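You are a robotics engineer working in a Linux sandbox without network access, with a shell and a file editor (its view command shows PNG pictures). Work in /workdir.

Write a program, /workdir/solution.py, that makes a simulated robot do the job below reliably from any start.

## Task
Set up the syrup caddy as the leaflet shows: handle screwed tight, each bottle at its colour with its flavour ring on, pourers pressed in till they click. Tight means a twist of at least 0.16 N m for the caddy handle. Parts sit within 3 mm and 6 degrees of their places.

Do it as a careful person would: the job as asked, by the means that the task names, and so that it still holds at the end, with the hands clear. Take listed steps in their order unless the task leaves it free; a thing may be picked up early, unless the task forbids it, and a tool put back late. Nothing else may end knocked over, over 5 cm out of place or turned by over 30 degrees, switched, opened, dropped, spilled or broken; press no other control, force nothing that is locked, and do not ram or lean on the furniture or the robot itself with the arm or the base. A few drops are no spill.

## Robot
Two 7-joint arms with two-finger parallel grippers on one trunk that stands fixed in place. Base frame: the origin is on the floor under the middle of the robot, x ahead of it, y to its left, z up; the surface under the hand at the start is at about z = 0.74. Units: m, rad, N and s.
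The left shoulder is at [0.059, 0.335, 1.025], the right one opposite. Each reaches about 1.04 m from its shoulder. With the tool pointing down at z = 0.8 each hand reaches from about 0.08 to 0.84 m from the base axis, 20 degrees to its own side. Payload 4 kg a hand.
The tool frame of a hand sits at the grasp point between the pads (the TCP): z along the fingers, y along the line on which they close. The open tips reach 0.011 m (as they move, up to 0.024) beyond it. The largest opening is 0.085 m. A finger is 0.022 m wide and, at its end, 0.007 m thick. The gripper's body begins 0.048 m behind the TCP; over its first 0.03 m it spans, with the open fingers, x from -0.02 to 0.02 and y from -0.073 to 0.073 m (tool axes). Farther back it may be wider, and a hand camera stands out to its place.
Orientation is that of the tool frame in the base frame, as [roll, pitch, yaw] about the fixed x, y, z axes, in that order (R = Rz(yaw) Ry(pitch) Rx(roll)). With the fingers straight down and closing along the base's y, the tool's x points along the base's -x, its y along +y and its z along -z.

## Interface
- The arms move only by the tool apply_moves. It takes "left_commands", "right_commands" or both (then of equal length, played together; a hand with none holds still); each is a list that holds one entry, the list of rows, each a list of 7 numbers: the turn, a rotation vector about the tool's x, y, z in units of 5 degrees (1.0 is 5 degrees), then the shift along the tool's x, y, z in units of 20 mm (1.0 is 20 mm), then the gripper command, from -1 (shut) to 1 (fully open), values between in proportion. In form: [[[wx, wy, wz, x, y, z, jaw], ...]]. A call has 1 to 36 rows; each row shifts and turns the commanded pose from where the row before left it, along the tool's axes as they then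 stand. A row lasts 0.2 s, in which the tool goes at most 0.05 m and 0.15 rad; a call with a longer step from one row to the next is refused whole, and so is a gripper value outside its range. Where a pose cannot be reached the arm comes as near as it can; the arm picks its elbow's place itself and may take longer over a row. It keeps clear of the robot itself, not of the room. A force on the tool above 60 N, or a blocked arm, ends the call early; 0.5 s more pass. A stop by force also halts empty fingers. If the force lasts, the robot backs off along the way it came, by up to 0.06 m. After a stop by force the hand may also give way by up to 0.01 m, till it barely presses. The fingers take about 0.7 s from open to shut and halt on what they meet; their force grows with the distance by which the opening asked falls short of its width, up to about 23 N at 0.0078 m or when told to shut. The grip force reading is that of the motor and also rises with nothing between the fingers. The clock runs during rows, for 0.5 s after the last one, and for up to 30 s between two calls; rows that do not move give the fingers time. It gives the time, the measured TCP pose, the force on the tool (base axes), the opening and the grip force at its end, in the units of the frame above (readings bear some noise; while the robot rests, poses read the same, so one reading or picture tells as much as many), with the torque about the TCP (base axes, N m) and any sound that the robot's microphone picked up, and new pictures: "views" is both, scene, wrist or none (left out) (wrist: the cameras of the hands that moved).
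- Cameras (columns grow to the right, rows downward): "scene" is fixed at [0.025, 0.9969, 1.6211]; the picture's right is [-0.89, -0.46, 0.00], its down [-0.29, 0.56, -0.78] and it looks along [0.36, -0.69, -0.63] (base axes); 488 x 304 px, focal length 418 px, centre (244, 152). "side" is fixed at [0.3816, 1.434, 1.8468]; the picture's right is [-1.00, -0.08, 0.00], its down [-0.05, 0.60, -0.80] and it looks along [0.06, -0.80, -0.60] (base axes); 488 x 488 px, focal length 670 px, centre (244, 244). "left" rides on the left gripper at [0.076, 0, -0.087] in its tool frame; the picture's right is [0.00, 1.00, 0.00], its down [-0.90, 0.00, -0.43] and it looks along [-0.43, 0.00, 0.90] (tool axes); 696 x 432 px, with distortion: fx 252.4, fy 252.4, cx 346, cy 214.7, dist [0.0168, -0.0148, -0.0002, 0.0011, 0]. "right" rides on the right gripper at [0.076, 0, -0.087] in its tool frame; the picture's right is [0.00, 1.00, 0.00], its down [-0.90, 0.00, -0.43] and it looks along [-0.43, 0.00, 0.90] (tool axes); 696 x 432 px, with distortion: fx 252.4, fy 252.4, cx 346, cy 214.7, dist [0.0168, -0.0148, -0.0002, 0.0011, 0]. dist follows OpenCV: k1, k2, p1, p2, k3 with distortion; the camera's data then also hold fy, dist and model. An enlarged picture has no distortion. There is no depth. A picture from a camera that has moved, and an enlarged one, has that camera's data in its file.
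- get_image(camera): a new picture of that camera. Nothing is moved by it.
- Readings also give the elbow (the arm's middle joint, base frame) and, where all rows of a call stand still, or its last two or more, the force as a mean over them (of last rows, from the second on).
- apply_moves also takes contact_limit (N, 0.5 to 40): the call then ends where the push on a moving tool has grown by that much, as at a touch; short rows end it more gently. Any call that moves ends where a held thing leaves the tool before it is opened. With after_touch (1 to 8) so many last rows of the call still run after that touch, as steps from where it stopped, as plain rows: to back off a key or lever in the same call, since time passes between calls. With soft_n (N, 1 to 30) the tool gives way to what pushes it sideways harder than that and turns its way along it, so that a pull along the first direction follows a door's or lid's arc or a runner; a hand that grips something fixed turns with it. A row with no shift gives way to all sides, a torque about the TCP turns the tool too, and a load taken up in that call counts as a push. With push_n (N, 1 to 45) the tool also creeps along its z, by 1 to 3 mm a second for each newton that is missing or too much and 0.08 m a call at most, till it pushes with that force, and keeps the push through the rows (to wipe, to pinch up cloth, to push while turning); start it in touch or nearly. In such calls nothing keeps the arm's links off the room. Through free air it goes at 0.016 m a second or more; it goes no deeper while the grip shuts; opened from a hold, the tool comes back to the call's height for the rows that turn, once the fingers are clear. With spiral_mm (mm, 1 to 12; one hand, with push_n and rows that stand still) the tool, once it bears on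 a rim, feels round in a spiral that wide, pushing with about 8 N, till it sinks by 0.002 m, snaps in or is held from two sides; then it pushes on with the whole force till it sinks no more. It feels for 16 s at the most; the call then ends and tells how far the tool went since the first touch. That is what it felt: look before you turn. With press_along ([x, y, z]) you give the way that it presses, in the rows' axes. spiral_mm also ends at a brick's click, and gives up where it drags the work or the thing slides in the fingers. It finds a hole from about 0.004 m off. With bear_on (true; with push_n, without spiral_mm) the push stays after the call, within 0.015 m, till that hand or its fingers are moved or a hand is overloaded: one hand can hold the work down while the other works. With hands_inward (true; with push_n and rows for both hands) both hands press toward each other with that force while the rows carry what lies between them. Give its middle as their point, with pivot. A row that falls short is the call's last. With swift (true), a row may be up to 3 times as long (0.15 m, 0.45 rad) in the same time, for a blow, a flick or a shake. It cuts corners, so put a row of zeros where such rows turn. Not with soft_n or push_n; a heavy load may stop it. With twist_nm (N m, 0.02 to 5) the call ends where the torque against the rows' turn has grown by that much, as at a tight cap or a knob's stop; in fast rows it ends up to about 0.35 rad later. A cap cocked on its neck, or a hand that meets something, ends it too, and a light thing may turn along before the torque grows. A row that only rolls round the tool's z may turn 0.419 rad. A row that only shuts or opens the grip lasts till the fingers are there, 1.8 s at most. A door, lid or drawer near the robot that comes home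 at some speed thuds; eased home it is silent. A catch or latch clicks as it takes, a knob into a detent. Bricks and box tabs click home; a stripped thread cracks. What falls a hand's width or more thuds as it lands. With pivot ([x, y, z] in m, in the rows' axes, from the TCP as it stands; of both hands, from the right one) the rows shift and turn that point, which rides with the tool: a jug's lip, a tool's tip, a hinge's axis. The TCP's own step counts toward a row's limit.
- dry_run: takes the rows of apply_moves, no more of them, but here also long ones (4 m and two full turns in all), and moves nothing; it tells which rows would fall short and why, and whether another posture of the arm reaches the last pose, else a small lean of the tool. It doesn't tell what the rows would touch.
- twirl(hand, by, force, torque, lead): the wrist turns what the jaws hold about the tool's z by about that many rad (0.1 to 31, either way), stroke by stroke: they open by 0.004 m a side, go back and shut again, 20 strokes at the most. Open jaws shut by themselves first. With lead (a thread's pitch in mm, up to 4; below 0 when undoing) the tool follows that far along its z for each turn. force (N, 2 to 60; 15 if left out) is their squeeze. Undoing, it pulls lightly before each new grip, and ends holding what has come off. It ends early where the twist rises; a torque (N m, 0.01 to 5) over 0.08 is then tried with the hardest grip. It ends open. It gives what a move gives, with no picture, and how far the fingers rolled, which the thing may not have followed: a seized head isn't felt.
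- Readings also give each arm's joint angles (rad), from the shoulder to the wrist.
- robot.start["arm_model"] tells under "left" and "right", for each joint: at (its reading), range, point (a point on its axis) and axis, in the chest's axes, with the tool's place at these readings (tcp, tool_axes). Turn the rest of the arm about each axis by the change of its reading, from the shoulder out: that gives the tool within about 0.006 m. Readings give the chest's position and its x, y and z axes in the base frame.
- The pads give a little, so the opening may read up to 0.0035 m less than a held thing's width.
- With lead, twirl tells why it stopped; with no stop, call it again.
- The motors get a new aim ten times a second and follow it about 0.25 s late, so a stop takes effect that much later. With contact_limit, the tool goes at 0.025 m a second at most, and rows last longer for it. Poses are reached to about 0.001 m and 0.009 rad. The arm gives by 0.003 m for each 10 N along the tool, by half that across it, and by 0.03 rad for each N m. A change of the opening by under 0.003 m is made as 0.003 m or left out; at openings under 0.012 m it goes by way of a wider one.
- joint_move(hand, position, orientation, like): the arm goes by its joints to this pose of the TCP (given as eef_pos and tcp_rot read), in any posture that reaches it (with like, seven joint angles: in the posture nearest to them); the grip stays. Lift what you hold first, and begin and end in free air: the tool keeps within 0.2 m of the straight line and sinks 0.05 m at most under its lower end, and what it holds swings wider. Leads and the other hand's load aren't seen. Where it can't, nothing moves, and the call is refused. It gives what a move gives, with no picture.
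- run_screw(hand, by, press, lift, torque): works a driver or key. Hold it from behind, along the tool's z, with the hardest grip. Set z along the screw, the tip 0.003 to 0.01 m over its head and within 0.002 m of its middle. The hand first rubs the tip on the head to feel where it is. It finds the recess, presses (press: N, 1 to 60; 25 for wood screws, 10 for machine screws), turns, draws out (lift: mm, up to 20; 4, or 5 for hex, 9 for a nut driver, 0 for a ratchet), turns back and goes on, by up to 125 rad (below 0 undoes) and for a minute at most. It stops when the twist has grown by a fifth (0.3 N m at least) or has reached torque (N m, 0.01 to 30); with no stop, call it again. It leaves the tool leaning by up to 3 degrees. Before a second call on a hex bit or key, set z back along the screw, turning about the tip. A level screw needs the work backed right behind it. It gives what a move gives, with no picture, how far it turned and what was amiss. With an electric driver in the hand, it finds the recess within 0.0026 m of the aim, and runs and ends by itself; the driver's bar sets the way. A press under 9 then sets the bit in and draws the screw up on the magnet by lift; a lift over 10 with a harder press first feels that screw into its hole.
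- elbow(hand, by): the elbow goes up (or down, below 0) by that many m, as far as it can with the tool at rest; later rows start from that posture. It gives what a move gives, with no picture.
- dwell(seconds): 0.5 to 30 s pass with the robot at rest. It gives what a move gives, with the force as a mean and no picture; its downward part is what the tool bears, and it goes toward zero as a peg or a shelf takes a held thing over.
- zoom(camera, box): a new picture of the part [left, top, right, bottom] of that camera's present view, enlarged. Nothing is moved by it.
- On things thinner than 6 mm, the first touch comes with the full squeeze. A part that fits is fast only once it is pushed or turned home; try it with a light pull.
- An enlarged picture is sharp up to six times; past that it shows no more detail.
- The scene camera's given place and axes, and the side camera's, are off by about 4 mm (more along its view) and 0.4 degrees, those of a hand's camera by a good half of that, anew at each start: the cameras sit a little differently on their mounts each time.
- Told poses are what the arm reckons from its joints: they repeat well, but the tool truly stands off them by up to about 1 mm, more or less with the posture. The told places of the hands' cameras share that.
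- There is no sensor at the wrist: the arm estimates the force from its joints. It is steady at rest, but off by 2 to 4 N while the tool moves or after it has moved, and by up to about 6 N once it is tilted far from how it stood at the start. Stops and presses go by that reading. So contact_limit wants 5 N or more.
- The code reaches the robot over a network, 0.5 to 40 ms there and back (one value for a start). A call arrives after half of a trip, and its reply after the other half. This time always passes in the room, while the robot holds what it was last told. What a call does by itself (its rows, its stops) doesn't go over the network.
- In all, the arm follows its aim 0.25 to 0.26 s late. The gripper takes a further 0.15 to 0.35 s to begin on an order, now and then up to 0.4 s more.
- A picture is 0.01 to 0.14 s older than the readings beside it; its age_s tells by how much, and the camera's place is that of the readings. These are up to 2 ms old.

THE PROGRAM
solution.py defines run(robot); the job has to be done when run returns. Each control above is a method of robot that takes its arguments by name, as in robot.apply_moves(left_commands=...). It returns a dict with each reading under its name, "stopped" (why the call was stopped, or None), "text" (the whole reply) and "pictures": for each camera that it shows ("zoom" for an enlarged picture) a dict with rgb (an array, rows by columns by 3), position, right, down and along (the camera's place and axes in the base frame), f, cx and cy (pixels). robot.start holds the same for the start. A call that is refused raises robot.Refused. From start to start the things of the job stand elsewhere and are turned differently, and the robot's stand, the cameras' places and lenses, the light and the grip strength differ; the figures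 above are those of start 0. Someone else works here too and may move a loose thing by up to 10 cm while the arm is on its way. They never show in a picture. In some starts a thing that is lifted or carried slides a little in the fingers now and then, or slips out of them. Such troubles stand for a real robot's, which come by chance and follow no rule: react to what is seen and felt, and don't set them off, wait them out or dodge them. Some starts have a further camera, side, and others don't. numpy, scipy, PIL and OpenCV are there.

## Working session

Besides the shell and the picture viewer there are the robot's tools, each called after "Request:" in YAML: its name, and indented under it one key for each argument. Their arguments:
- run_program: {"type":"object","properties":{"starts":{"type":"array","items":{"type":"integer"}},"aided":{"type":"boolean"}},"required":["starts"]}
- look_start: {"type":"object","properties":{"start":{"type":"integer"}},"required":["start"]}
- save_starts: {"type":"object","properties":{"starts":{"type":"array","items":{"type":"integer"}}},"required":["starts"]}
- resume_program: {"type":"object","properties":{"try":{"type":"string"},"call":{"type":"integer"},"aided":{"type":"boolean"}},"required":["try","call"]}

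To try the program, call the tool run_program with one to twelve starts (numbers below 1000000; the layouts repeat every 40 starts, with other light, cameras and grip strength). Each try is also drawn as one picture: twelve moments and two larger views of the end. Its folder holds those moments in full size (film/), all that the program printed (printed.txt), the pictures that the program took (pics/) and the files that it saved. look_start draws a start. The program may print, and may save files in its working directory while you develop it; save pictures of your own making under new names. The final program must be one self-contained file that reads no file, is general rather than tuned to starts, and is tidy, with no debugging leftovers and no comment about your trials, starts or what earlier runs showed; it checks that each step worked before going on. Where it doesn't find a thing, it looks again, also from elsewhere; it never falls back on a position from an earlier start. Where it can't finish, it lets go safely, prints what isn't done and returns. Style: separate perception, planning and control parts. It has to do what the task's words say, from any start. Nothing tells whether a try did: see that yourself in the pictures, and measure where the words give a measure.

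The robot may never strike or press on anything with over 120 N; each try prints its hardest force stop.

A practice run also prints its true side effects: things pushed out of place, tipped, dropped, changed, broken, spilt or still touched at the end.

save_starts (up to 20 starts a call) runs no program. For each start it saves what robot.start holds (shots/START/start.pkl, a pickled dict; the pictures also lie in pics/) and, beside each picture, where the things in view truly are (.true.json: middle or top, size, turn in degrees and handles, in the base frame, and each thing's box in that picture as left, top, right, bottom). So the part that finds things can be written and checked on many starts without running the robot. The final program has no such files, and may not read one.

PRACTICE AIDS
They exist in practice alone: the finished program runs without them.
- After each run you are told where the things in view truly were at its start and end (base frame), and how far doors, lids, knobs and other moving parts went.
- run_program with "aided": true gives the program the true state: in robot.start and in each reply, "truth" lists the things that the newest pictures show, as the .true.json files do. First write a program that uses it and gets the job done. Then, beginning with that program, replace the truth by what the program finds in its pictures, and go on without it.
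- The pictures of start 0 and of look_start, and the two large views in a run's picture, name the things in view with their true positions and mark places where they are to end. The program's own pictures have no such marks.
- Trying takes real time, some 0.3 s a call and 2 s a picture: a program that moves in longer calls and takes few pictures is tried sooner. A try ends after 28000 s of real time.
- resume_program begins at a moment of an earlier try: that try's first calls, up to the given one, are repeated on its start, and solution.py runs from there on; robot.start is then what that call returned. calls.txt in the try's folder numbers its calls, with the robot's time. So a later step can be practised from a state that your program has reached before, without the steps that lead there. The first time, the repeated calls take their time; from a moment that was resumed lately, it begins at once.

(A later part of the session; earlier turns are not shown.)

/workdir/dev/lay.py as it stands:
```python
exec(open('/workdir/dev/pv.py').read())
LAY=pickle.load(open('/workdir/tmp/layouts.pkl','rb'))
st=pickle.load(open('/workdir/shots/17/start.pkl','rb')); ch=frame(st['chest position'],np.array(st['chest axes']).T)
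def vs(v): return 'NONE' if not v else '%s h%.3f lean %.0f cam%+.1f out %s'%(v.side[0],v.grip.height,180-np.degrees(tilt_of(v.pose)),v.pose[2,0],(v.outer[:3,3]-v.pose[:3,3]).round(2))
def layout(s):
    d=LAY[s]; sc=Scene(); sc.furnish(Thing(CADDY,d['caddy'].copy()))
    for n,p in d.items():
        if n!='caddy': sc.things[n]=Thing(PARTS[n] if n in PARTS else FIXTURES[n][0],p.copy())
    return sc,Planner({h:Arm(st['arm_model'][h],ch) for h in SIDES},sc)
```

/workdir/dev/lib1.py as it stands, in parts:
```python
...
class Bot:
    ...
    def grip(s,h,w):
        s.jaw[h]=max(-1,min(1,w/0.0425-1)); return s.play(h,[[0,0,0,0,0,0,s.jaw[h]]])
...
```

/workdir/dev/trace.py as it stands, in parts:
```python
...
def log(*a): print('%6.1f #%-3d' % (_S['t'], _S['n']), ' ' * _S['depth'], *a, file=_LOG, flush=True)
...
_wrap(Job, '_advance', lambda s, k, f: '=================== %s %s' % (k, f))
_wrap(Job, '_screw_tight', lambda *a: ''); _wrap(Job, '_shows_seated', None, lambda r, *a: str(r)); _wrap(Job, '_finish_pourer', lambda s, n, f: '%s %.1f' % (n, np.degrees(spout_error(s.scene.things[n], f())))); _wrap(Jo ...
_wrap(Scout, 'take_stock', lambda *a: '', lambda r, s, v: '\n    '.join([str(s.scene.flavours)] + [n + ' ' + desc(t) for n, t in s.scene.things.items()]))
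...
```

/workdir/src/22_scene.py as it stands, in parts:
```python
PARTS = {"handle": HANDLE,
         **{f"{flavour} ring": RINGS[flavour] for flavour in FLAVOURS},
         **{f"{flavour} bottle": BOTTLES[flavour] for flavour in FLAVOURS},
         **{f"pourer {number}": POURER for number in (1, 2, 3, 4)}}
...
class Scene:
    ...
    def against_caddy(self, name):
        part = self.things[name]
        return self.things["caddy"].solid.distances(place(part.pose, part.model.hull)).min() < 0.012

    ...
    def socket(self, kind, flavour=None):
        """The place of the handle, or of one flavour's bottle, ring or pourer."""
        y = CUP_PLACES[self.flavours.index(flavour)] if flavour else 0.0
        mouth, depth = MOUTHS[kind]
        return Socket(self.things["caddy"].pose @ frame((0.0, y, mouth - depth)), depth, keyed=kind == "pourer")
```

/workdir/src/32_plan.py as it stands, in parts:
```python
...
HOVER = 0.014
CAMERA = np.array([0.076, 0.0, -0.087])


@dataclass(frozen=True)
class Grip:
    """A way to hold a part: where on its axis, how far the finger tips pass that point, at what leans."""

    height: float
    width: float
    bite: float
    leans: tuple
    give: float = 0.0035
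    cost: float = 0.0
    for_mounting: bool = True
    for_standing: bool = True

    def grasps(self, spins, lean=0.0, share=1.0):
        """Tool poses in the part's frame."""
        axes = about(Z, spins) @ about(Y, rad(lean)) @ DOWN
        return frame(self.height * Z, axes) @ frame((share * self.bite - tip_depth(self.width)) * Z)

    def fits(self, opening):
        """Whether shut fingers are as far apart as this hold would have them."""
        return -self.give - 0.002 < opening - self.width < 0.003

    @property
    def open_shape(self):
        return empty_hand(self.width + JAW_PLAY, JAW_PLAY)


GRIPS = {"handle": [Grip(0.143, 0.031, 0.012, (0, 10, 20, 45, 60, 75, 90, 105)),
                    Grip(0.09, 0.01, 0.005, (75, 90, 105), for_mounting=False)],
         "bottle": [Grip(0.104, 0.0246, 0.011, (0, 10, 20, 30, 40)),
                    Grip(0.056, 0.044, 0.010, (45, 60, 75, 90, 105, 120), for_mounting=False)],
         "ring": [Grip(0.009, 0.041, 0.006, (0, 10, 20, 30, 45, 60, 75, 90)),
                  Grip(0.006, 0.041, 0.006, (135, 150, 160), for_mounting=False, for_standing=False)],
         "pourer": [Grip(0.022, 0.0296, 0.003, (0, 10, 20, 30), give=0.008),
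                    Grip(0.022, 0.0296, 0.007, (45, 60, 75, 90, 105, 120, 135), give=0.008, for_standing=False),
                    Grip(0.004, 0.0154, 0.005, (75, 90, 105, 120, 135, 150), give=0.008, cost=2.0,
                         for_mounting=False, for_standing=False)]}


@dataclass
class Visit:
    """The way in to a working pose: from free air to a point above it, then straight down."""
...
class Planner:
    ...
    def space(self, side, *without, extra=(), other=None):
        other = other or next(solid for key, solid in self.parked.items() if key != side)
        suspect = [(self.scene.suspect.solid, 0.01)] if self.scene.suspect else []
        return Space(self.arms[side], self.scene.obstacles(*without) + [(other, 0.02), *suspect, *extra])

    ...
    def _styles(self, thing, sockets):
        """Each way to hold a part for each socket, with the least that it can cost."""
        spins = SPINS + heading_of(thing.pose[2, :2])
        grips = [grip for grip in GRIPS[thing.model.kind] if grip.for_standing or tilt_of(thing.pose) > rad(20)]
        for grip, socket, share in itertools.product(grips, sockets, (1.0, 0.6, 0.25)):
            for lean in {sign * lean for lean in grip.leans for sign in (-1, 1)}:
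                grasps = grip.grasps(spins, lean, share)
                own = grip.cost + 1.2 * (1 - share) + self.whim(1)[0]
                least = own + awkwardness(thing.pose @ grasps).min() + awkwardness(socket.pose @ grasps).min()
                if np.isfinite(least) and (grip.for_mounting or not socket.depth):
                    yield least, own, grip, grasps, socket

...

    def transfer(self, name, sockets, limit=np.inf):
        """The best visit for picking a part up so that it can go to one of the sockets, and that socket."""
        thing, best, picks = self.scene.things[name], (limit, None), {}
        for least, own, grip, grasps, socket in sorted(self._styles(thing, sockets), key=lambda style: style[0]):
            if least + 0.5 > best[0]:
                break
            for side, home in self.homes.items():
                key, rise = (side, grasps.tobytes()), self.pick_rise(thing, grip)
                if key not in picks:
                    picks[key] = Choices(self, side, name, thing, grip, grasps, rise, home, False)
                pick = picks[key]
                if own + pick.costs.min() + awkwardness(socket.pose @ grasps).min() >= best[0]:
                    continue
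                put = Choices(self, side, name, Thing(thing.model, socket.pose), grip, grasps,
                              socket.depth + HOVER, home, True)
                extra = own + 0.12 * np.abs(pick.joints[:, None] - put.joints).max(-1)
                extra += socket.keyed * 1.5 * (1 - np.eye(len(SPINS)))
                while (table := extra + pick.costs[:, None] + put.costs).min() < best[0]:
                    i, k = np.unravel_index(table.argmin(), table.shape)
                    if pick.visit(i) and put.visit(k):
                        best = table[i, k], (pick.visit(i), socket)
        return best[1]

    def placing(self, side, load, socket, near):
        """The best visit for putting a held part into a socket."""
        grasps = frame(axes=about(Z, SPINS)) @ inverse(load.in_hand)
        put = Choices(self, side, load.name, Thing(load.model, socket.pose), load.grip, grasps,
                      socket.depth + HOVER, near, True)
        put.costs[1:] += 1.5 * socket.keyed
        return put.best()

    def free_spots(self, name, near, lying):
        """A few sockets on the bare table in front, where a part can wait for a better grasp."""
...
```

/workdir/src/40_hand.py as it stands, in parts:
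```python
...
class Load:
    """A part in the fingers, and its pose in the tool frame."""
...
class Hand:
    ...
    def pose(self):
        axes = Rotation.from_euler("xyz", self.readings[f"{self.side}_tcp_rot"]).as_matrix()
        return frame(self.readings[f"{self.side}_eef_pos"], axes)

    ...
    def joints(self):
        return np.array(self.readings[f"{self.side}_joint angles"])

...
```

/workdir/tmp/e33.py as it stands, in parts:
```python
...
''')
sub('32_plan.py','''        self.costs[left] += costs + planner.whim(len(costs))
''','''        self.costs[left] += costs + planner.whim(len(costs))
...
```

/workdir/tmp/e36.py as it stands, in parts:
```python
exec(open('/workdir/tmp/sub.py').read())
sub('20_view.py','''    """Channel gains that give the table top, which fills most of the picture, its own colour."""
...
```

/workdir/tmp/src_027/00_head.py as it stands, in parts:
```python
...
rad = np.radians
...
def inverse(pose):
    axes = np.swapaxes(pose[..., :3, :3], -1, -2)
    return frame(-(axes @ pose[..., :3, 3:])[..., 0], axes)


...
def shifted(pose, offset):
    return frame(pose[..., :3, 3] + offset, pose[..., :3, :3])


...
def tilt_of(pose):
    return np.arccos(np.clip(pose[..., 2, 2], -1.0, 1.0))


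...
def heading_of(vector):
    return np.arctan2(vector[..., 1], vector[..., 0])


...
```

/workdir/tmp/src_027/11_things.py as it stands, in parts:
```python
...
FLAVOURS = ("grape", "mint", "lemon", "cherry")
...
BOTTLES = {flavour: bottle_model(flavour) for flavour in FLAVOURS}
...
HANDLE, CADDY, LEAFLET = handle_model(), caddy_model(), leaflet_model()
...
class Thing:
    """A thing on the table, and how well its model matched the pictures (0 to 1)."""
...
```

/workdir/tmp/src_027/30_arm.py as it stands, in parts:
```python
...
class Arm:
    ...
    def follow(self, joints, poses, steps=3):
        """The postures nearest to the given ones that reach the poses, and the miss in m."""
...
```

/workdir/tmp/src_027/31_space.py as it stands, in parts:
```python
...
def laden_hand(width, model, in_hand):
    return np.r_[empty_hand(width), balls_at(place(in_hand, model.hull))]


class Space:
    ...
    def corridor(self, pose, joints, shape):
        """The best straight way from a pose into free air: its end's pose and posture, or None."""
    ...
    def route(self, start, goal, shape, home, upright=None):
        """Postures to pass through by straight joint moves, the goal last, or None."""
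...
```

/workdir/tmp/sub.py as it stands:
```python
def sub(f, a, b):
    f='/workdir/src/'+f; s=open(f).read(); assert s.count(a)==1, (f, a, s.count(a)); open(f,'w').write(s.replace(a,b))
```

```bash
cd /workdir; cat > tmp/t47.py <<'EOF'
import glob,re
for f in sorted(glob.glob('runs/0[12][0-9]_*/log.txt')):
    if int(f[5:8])<18: continue
    for blk in open(f).read().split('> _advance')[1:]:
        if '=== bottle' not in blk[:40]: continue
        m=re.search(r'_close_look .*? t(\d+) h',blk); tr=re.search(r'= transfer (\w+) h([\d.]+) at .*? lean (\d+).*?-> (\w+)',blk)
        cl=re.findall(r'_close_look .*? t(\d+) h',blk)
        if tr and cl and int(cl[-1])>45:
            sw=re.findall(r'fit_held .*? m([\d.]+).*?ERR\[(.*?)\].* ([\d.]+)deg',blk)
            print(f[5:16],tr.groups(),'swings',[s[2] for s in sw][:4],'maxerr %.1f'%max([abs(float(x)) for s in sw for x in s[1].split()]+[0]),re.findall(r'TROUBLE in \w+ (.*)',blk))
EOF
python3 tmp/t47.py
```

```text
019_start0/ ('right', '0.104', '50', 'caddy') swings ['2.1', '0.6', '0.2'] maxerr 4.8 []
019_start11 ('left', '0.104', '51', 'caddy') swings ['0.4', '0.3', '0.2'] maxerr 3.5 []
019_start11 ('right', '0.104', '50', 'caddy') swings ['0.3', '0.5', '0.1'] maxerr 2.3 []
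019_start2/ ('left', '0.104', '50', 'caddy') swings ['29.6', '13.1', '2.0', '0.0'] maxerr 10.3 ['the mint bottle would not go in']
019_start2/ ('right', '0.104', '51', 'caddy') swings ['0.1', '0.4', '0.2'] maxerr 1.2 []
019_start2/ ('right', '0.104', '53', 'caddy') swings ['26.4', '19.8', '0.1', '0.1'] maxerr 5.9 []
019_start37 ('right', '0.056', '45', 'TABLE') swings ['0.2', '0.1', '7.9'] maxerr 3.1 ['joint_move was refused: it found no way there; nothing moved']
019_start9/ ('left', '0.104', '51', 'caddy') swings ['0.2', '1.0', '0.1'] maxerr 1.8 []
019_start9/ ('left', '0.056', '13', 'TABLE') swings ['0.4', '0.1', '0.2'] maxerr 3.7 []
019_start9/ ('right', '0.104', '60', 'caddy') swings [] maxerr 0.0 ['joint_move was refused: it found no way there; nothing moved', 'joint_move was refused: it found no way there; nothing moved', 'joint_move was refused: it found no way there; nothing moved']
019_start9/ ('right', '0.104', '50', 'caddy') swings ['0.2', '0.9', '0.1'] maxerr 3.1 ['joint_move was refused: it found no way there; nothing moved']
020_start12 ('left', '0.104', '51', 'caddy') swings ['2.4', '9.7', '0.0'] maxerr 2.4 []
020_start16 ('left', '0.104', '49', 'caddy') swings ['5.4', '0.3', '0.1', '0.0'] maxerr 2.6 []
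020_start18 ('right', '0.104', '53', 'caddy') swings ['21.1', '27.0', '0.4', '0.2'] maxerr 6.0 []
020_start20 ('right', '0.104', '50', 'caddy') swings ['0.2', '0.9', '0.2'] maxerr 1.9 []
020_start4/ ('left', '0.104', '51', 'caddy') swings ['0.1', '0.1', '0.1'] maxerr 1.8 []
020_start5/ ('right', '0.056', '45', 'TABLE') swings ['0.0', '0.1', '0.0'] maxerr 1.9 []
020_start7/ ('left', '0.056', '25', 'TABLE') swings ['0.4', '1.2', '0.2'] maxerr 1.4 []
024_start6/ ('left', '0.104', '0', 'caddy') swings ['0.1', '0.1', '0.1', '0.5'] maxerr 3.0 []
025_start6/ ('left', '0.104', '0', 'caddy') swings ['0.1', '0.2', '0.1', '0.7'] maxerr 2.7 ['joint_move was refused: it found no way there; nothing moved', 'joint_move was refused: it found no way there; nothing moved', 'joint_move was refused: it found no way there; nothing moved', 'joint_move was refused: it found no way there; nothing moved', 'joint_move was refused: it found no way there; nothing moved']
026_start6/ ('left', '0.104', '0', 'caddy') swings ['0.1', '0.1', '0.1', '0.5'] maxerr 2.6 ['joint_move was refused: it found no way there; nothing moved', 'joint_move was refused: it found no way there; nothing moved', 'joint_move was refused: it found no way there; nothing moved', 'joint_move was refused: it found no way there; nothing moved', 'joint_move was refused: it found no way there; nothing moved']
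027_start24 ('left', '0.104', '51', 'caddy') swings ['28.8', '0.9', '0.1'] maxerr 4.4 []
027_start24 ('right', '0.104', '51', 'caddy') swings ['0.2', '0.3', '0.0'] maxerr 2.1 []
027_start29 ('right', '0.056', '36', 'TABLE') swings ['0.4', '0.5', '0.1'] maxerr 0.8 []
027_start29 ('right', '0.104', '51', 'caddy') swings ['29.1', '0.3', '0.8'] maxerr 3.5 []
027_start29 ('right', '0.104', '53', 'caddy') swings ['27.8', '26.3', '7.8', '0.2'] maxerr 20.3 ['the cherry bottle would not go in']
027_start30 ('right', '0.056', '18', 'TABLE') swings ['0.2', '0.2', '0.2'] maxerr 2.5 []
027_start32 ('left', '0.056', '25', 'TABLE') swings ['0.9', '0.6', '0.1'] maxerr 0.9 []
027_start33 ('right', '0.104', '50', 'TABLE') swings [] maxerr 0.0 ['no free way was found for the arm']
027_start33 ('left', '0.056', '18', 'TABLE') swings ['0.6', '0.2', '0.1'] maxerr 2.1 []
027_start34 ('left', '0.056', '32', 'TABLE') swings ['0.2', '0.3', '0.1'] maxerr 2.9 []
027_start34 ('right', '0.104', '51', 'caddy') swings [] maxerr 0.0 ['the grape bottle slipped out of the fingers']
027_start34 ('right', '0.104', '51', 'caddy') swings ['0.2', '5.2', '0.2'] maxerr 1.9 []
```

```bash
cd /workdir; python3 - <<'EOF'
exec(open('/workdir/tmp/sub.py').read())
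s=open('src/32_plan.py').read()
a=s.index('GRIPS = {'); b=s.index('@dataclass\nclass Visit')
s=s[:a]+'''GRIPS = {"handle": [Grip(0.143, 0.031, 0.012, (0, 10, 20, 45, 60, 75, 90, 105)),
                    Grip(0.09, 0.01, 0.005, (75, 90, 105), for_mounting=False)],
         "bottle": [Grip(0.104, 0.0246, 0.011, (0, 10, 20, 30, 40), STANDING),
                    Grip(0.056, 0.044, 0.010, (45, 60, 75, 90, 105, 120), for_mounting=False),
                    Grip(0.104, 0.0246, 0.011, (30, 40, 60, 75), LYING, cost=4.0, for_mounting=False)],
         "ring": [Grip(0.009, 0.041, 0.006, (0, 10, 20, 30, 45, 60, 75, 90)),
                  Grip(0.006, 0.041, 0.006, (135, 150, 160), LYING, for_mounting=False)],
         "pourer": [Grip(0.022, 0.0296, 0.003, (0, 10, 20, 30), give=0.008),
                    Grip(0.022, 0.0296, 0.007, (45, 60, 75, 90, 105, 120, 135), LYING, give=0.008),
                    Grip(0.004, 0.0154, 0.005, (75, 90, 105, 120, 135), LYING, give=0.008, cost=2.0,
                         for_mounting=False)]}


'''+s[b:]
open('src/32_plan.py','w').write(s)
sub('32_plan.py','''    """A way to hold a part: where on its axis, how far the finger tips pass that point, at what leans."""
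''','''    """A way to hold a part: where on its axis, how far the finger tips pass that point, at what leans.

    It suits parts that are tilted within a range.  A grip with a cost holds less firmly and is
    only taken for want of a better one.
    """
''')
sub('32_plan.py','''    leans: tuple
''','''    leans: tuple
    tilts: tuple = (0, 180)
''')
sub('32_plan.py','''    for_standing: bool = True
''','')
sub('32_plan.py','''CAMERA = np.array''','''STANDING, LYING = (0, 20), (20, 180)
CAMERA = np.array''')
sub('32_plan.py','''        grips = [grip for grip in GRIPS[thing.model.kind] if grip.for_standing or tilt_of(thing.pose) > rad(20)]
''','''        tilt = np.degrees(tilt_of(thing.pose))
        grips = [grip for grip in GRIPS[thing.model.kind] if grip.tilts[0] <= tilt <= grip.tilts[1]]
''')
sub('32_plan.py','def transfer(self, name, sockets, limit=np.inf):','def transfer(self, name, sockets):')
sub('32_plan.py','self.scene.things[name], (limit, None), {}','self.scene.things[name], (np.inf, None), {}')
EOF
grep -n for_standing src/*.py; awk 'length>120' src/*.py
cat > tmp/t48.py <<'EOF'
exec(open('/workdir/dev/lay.py').read())
for s in map(int,sys.argv[1:]):
    sc,pl=layout(s); order=[FLAVOURS[c] for c in (1,2,0,3)]
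    steps=[(n,None,None) for n in PARTS if sc.against_caddy(n)]+[('handle','handle',None)]+[(f+' bottle','bottle',f) for f in order]
    for n,kind,f in steps:
        for _ in range(3):
            th=sc.things[n]; t=time.time(); so=kind and sc.socket(kind,f); t0=np.degrees(tilt_of(th.pose))
            if t0<20 and _==0 and kind: sc.things[n]=Thing(th.model,so.pose); break
            plan=kind and pl.transfer(n,[so])
            for lying in (True,) if th.model.kind in('handle','pourer') else (False,True):
                plan=plan or pl.transfer(n,pl.free_spots(n,th.middle,lying))
            if not plan: print(s,n,'NO PLAN',th.middle,t0,'%.1fs'%(time.time()-t)); sc.things[n]=Thing(th.model,so.pose); break
            v,so=plan; t1=time.time()-t
            r0=pl.space(v.side).route(pl.homes[v.side],v.joints,v.grip.open_shape,pl.homes[v.side])
            del sc.things[n]; ld=Load(n,th.model,v.grip,inverse(v.pose)@th.pose); v2=pl.placing(v.side,ld,so,v.joints)
            sh=laden_hand(v.grip.width,th.model,ld.in_hand); sp=pl.space(v.side); inner=shifted(v.pose,v.rise*Z)
            c=sp.corridor(inner,pl.arms[v.side].follow(v.joints[None],inner[None])[0][0],sh)
            r=v2 and sp.route(c[1],v2.joints,sh,pl.homes[v.side],ld.in_hand if kind=='bottle' else None)
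            new=Thing(th.model,v2.pose@ld.in_hand if v2 else so.pose); sc.things[n]=new
            if not so.depth or t0>20 or r is None or r0 is None: print(s,'%-13s t%.0f %s -> %s t%.0f %s legs %s %s %.1fs'%(n,t0,vs(v)[:24],'caddy' if so.depth else so.pose[:3,3].round(2),np.degrees(tilt_of(so.pose)),vs(v2)[:16],r0 is not None and len(r0),r is not None and len(r),t1),flush=True)
            if so.depth or not kind: break
EOF
export OMP_NUM_THREADS=1 OPENBLAS_NUM_THREADS=1; timeout 570 python3 tmp/t48.py 0 1 2 3 4 5 6 7 8 9 10 11 12 13 14 15 16 18 19 20 21 22 24 25 26 27 28 29 30 31 32 33 34 35 36 37
```

```text
0 grape bottle  t90 r h0.056 lean 45 cam+0.7 -> [0.38 0.01 0.74] t0 r h0.056 lean 45 legs 2 4 0.6s
2 mint bottle   t91 l h0.056 lean 46 cam+0.7 -> [0.41 0.19 0.74] t0 l h0.056 lean 45 legs 1 2 0.6s
2 grape bottle  t90 r h0.056 lean 30 cam+0.5 -> [ 0.38 -0.08  0.74] t0 r h0.056 lean 60 legs 4 4 1.0s
2 cherry bottle t91 r h0.056 lean 31 cam-0.5 -> [0.38 0.07 0.74] t0 r h0.056 lean 60 legs 2 2 0.3s
4 mint bottle   t91 l h0.056 lean 46 cam+0.7 -> [0.38 0.17 0.74] t0 l h0.056 lean 45 legs 1 2 0.4s
5 cherry bottle t90 r h0.056 lean 45 cam-0.7 -> [0.44 0.1  0.74] t0 r h0.056 lean 45 legs 3 2 0.4s
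7 mint bottle   t90 l h0.056 lean 25 cam-0.2 -> [0.41 0.4  0.74] t0 l h0.056 lean 75 legs 1 2 0.9s
9 mint bottle   t90 l h0.056 lean 30 cam+0.5 -> [0.38 0.17 0.74] t0 l h0.056 lean 60 legs 1 2 0.5s
9 grape bottle  t76 l h0.056 lean 10 cam-0.0 -> [0.35 0.26 0.74] t0 l h0.056 lean 75 legs 2 3 1.0s
11 mint bottle   t91 l h0.056 lean 46 cam+0.7 -> [0.47 0.07 0.74] t0 l h0.056 lean 45 legs 1 3 0.4s
11 grape bottle  t90 r h0.056 lean 45 cam+0.7 -> [0.44 0.01 0.74] t0 r h0.056 lean 45 legs 2 4 0.3s
12 mint bottle   t90 l h0.056 lean 45 cam+0.7 -> [0.44 0.26 0.74] t0 l h0.056 lean 45 legs 1 2 0.3s
16 mint bottle   t90 l h0.056 lean 45 cam+0.7 -> [0.47 0.25 0.74] t0 l h0.056 lean 45 legs 1 3 0.3s
18 cherry bottle t91 r h0.056 lean 47 cam-0.7 -> [0.44 0.1  0.74] t0 r h0.056 lean 45 legs 2 2 0.5s
20 cherry bottle t90 r h0.056 lean 45 cam-0.7 -> [0.47 0.   0.74] t0 r h0.056 lean 45 legs 2 2 0.3s
24 mint bottle   t91 l h0.056 lean 31 cam+0.5 -> [0.47 0.12 0.74] t0 l h0.056 lean 60 legs 1 2 0.5s
24 cherry bottle t90 r h0.056 lean 45 cam-0.7 -> [0.47 0.   0.74] t0 r h0.056 lean 45 legs 2 2 0.2s
25 lemon bottle  t90 l h0.056 lean 30 cam-0.5 -> [0.47 0.52 0.74] t0 l h0.056 lean 60 legs 1 2 0.5s
29 mint bottle   t90 l h0.056 lean 25 cam-0.2 -> [0.41 0.19 0.74] t0 l h0.056 lean 75 legs 1 3 1.1s
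29 grape bottle  t90 l h0.056 lean 18 cam-0.3 -> [ 0.38 -0.11  0.74] t0 l h0.056 lean 75 legs 2 False 2.0s
29 cherry bottle t90 r h0.056 lean 30 cam-0.5 -> [0.38 0.07 0.74] t0 r h0.056 lean 60 legs 2 2 0.6s
30 pourer 3      t115 r h0.004 lean 10 cam+0.1 -> [0.37 0.05 0.75] t90 r h0.004 lean 30 legs 1 2 1.9s
30 cherry bottle t90 r h0.056 lean 31 cam-0.5 -> [0.47 0.02 0.74] t0 r h0.056 lean 60 legs 2 2 1.0s
32 grape bottle  t90 r h0.104 lean 25 cam+0.2 -> [ 0.47 -0.06  0.74] t0 r h0.104 lean 75 legs 1 2 0.9s
33 mint bottle   t90 l h0.056 lean 18 cam-0.3 -> [0.47 0.13 0.74] t0 l h0.056 lean 75 legs 1 2 0.5s
34 mint bottle   t90 l h0.056 lean 15 cam-0.3 -> [0.44 0.42 0.74] t0 l h0.056 lean 75 legs 1 3 1.0s
34 grape bottle  t91 l h0.056 lean 31 cam-0.5 -> [0.44 0.09 0.74] t0 l h0.056 lean 60 legs 1 2 1.1s
37 mint bottle   t90 l h0.056 lean 25 cam-0.2 -> [0.41 0.32 0.74] t0 l h0.056 lean 75 legs 1 2 0.8s
```

```bash
cd /workdir; grep -B2 "h0.056" runs/027_start32/log.txt | cut -c1-170 | head -5;  grep -B1 "transfer.*h0.056" runs/027_start29/log.txt | cut -c1-170 | head -5; cat > tmp/t49.py <<'EOF'
exec(open('/workdir/dev/lay.py').read())
for s in (32,29):
  for k in range(5):
    sc,pl=layout(s); rng=np.random.default_rng(k)
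    sc.things['handle']=Thing(HANDLE,sc.socket('handle').pose)
    for f in ('mint','lemon'): sc.things[f+' bottle']=Thing(BOTTLES[f],sc.socket('bottle',f).pose)
    n='grape bottle'; th=sc.things[n]; th.pose=shifted(th.pose,np.r_[rng.normal(0,0.001,2),0])
    if k==0: print(th.middle,heading_of(th.pose[:3,2]),sc.origin,[x.pose[:3,3].round(2) for x in pl.free_spots(n,th.middle,False)])
    v,so=pl.transfer(n,pl.free_spots(n,th.middle,False))
    del sc.things[n]; ld=Load(n,th.model,v.grip,inverse(v.pose)@th.pose); v2=pl.placing(v.side,ld,so,v.joints)
    sh=laden_hand(v.grip.width,th.model,ld.in_hand); sp=pl.space(v.side); inner=shifted(v.pose,v.rise*Z)
    c=sp.corridor(inner,pl.arms[v.side].follow(v.joints[None],inner[None])[0][0],sh)
    r=sp.route(c[1],v2.joints,sh,pl.homes[v.side],ld.in_hand); r2=sp.route(c[1],v2.joints,sh,pl.homes[v.side])
    print(s,vs(v),so.pose[:3,3].round(2),vs(v2),r is not None and len(r),r2 is not None and len(r2),c[1].round(1),v2.joints.round(1))
EOF
export OMP_NUM_THREADS=1 OPENBLAS_NUM_THREADS=1; timeout 570 python3 tmp/t49.py
```

```text
 474.2 #142   = _close_look grape bottle bottle/gra m0.86 [0.7828 0.1181 0.7622] t90 h-73 ERR[-1.2 -0.9  0.2] t90 y107 
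 474.2 #142   = transfer NONE 
 474.2 #142   = transfer left h0.056 at [0.777 0.113 0.78 ] lean 25 cam-0.2 out [0.    0.    0.055] -> TABLE [0.41  0.151 0.74 ] (1.0s)
--
 493.8 #152    = fit_held bottle/gra m0.64 [0.7831 0.1188 0.8081] t90 h-73 ERR[ 0.1 -0.2 -0.9] t90 y107 d[-0.   0.8  0.8] 0.9deg 
 332.7 #76    = transfer NONE 
 332.7 #76    = transfer right h0.056 at [0.38  0.399 0.778] lean 36 cam-0.5 out [-0.019 -0.019  0.052] -> TABLE [0.35  0.099 0.74 ] (1.1s)
[0.7815 0.1292 0.7612] -1.2566370614359172 [0.6374 0.0003 0.7399] [array([0.47, 0.06, 0.74]), array([ 0.47, -0.06,  0.74]), array([0.41, 0.15, 0.74])]
32 r h0.104 lean 25 cam+0.2 out [0.   0.   0.05] [ 0.47 -0.06  0.74] r h0.104 lean 75 cam-1.0 out [0.   0.   0.02] 2 2 [ 0.4  1.3 -0.   0.3 -0.2  1.2  1.6] [1.2 1.1 0.  1.6 1.1 1.5 0.4]
32 r h0.104 lean 25 cam+0.2 out [0.   0.   0.05] [ 0.47 -0.06  0.74] r h0.104 lean 75 cam-1.0 out [0.   0.   0.02] 3 3 [ 0.4  1.3 -0.   0.3 -0.2  1.2  1.6] [1.2 1.1 0.  1.6 1.1 1.5 0.4]
32 r h0.104 lean 25 cam+0.2 out [0.   0.   0.05] [ 0.47 -0.06  0.74] r h0.104 lean 75 cam-1.0 out [0.   0.   0.02] 2 2 [ 0.4  1.3 -0.   0.3 -0.2  1.2  1.6] [1.2 1.1 0.  1.6 1.1 1.5 0.4]
32 r h0.104 lean 25 cam+0.2 out [0.   0.   0.05] [ 0.47 -0.06  0.74] r h0.104 lean 75 cam-1.0 out [0.   0.   0.02] 3 3 [ 0.4  1.3 -0.   0.3 -0.2  1.2  1.6] [1.2 1.1 0.  1.6 1.1 1.5 0.4]
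32 l h0.056 lean 25 cam-0.2 out [0.   0.   0.05] [0.41 0.15 0.74] l h0.056 lean 75 cam+1.0 out [0.   0.   0.03] 3 3 [ 0.5  1.3 -0.   0.3  0.4  1.5  0.7] [-0.3  1.2 -0.3  1.4 -0.6  1.6  2.6]
[0.626  0.197  0.7613] -1.5707963267948963 [0.5373 0.1009 0.7403] [array([0.38, 0.13, 0.74]), array([0.38, 0.01, 0.74]), array([ 0.38, -0.11,  0.74])]
29 l h0.056 lean 18 cam-0.3 out [0.   0.   0.05] [ 0.38 -0.11  0.74] l h0.056 lean 75 cam+1.0 out [0.   0.   0.02] False False [ 0.3  1.1 -0.   0.9  0.2  1.5  1.2] [ 0.3  1.1  0.   2.   1.4 -1.3 -0.1]
29 l h0.056 lean 18 cam-0.3 out [0.   0.   0.06] [ 0.38 -0.11  0.74] l h0.056 lean 75 cam+1.0 out [0.   0.   0.02] False False [ 0.3  1.1 -0.   0.9  0.2  1.4  1.2] [ 0.3  1.1  0.   2.   1.4 -1.3 -0.1]
29 l h0.056 lean 18 cam-0.3 out [0.   0.   0.05] [ 0.38 -0.11  0.74] l h0.056 lean 75 cam+1.0 out [0.   0.   0.02] False False [ 0.3  1.1 -0.   0.9  0.2  1.5  1.2] [ 0.3  1.1  0.   2.   1.4 -1.3 -0.1]
29 l h0.056 lean 18 cam-0.3 out [0.   0.   0.06] [ 0.38 -0.11  0.74] l h0.056 lean 75 cam+1.0 out [0.   0.   0.02] False False [ 0.3  1.1 -0.   0.9  0.2  1.5  1.2] [ 0.3  1.1  0.   2.   1.4 -1.3 -0.1]
29 l h0.056 lean 18 cam-0.3 out [0.   0.   0.05] [ 0.38 -0.11  0.74] l h0.056 lean 75 cam+1.0 out [0.   0.   0.02] False False [ 0.3  1.1 -0.   0.9  0.2  1.4  1.2] [ 0.3  1.1  0.   2.   1.4 -1.3 -0.1]
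```

```bash
cd /workdir; sed -i 's/LYING, cost=4.0, for_mounting=False/LYING, cost=8.0, for_mounting=False/' src/32_plan.py; sed -i "s/_wrap(Job, '_screw_tight'/_wrap(Job, '_move_off', lambda s, n: '=================== off ' + n); _wrap(Job, '_screw_tight'/" dev/trace.py; dev/build.sh
```

```text
2370 solution.py
```

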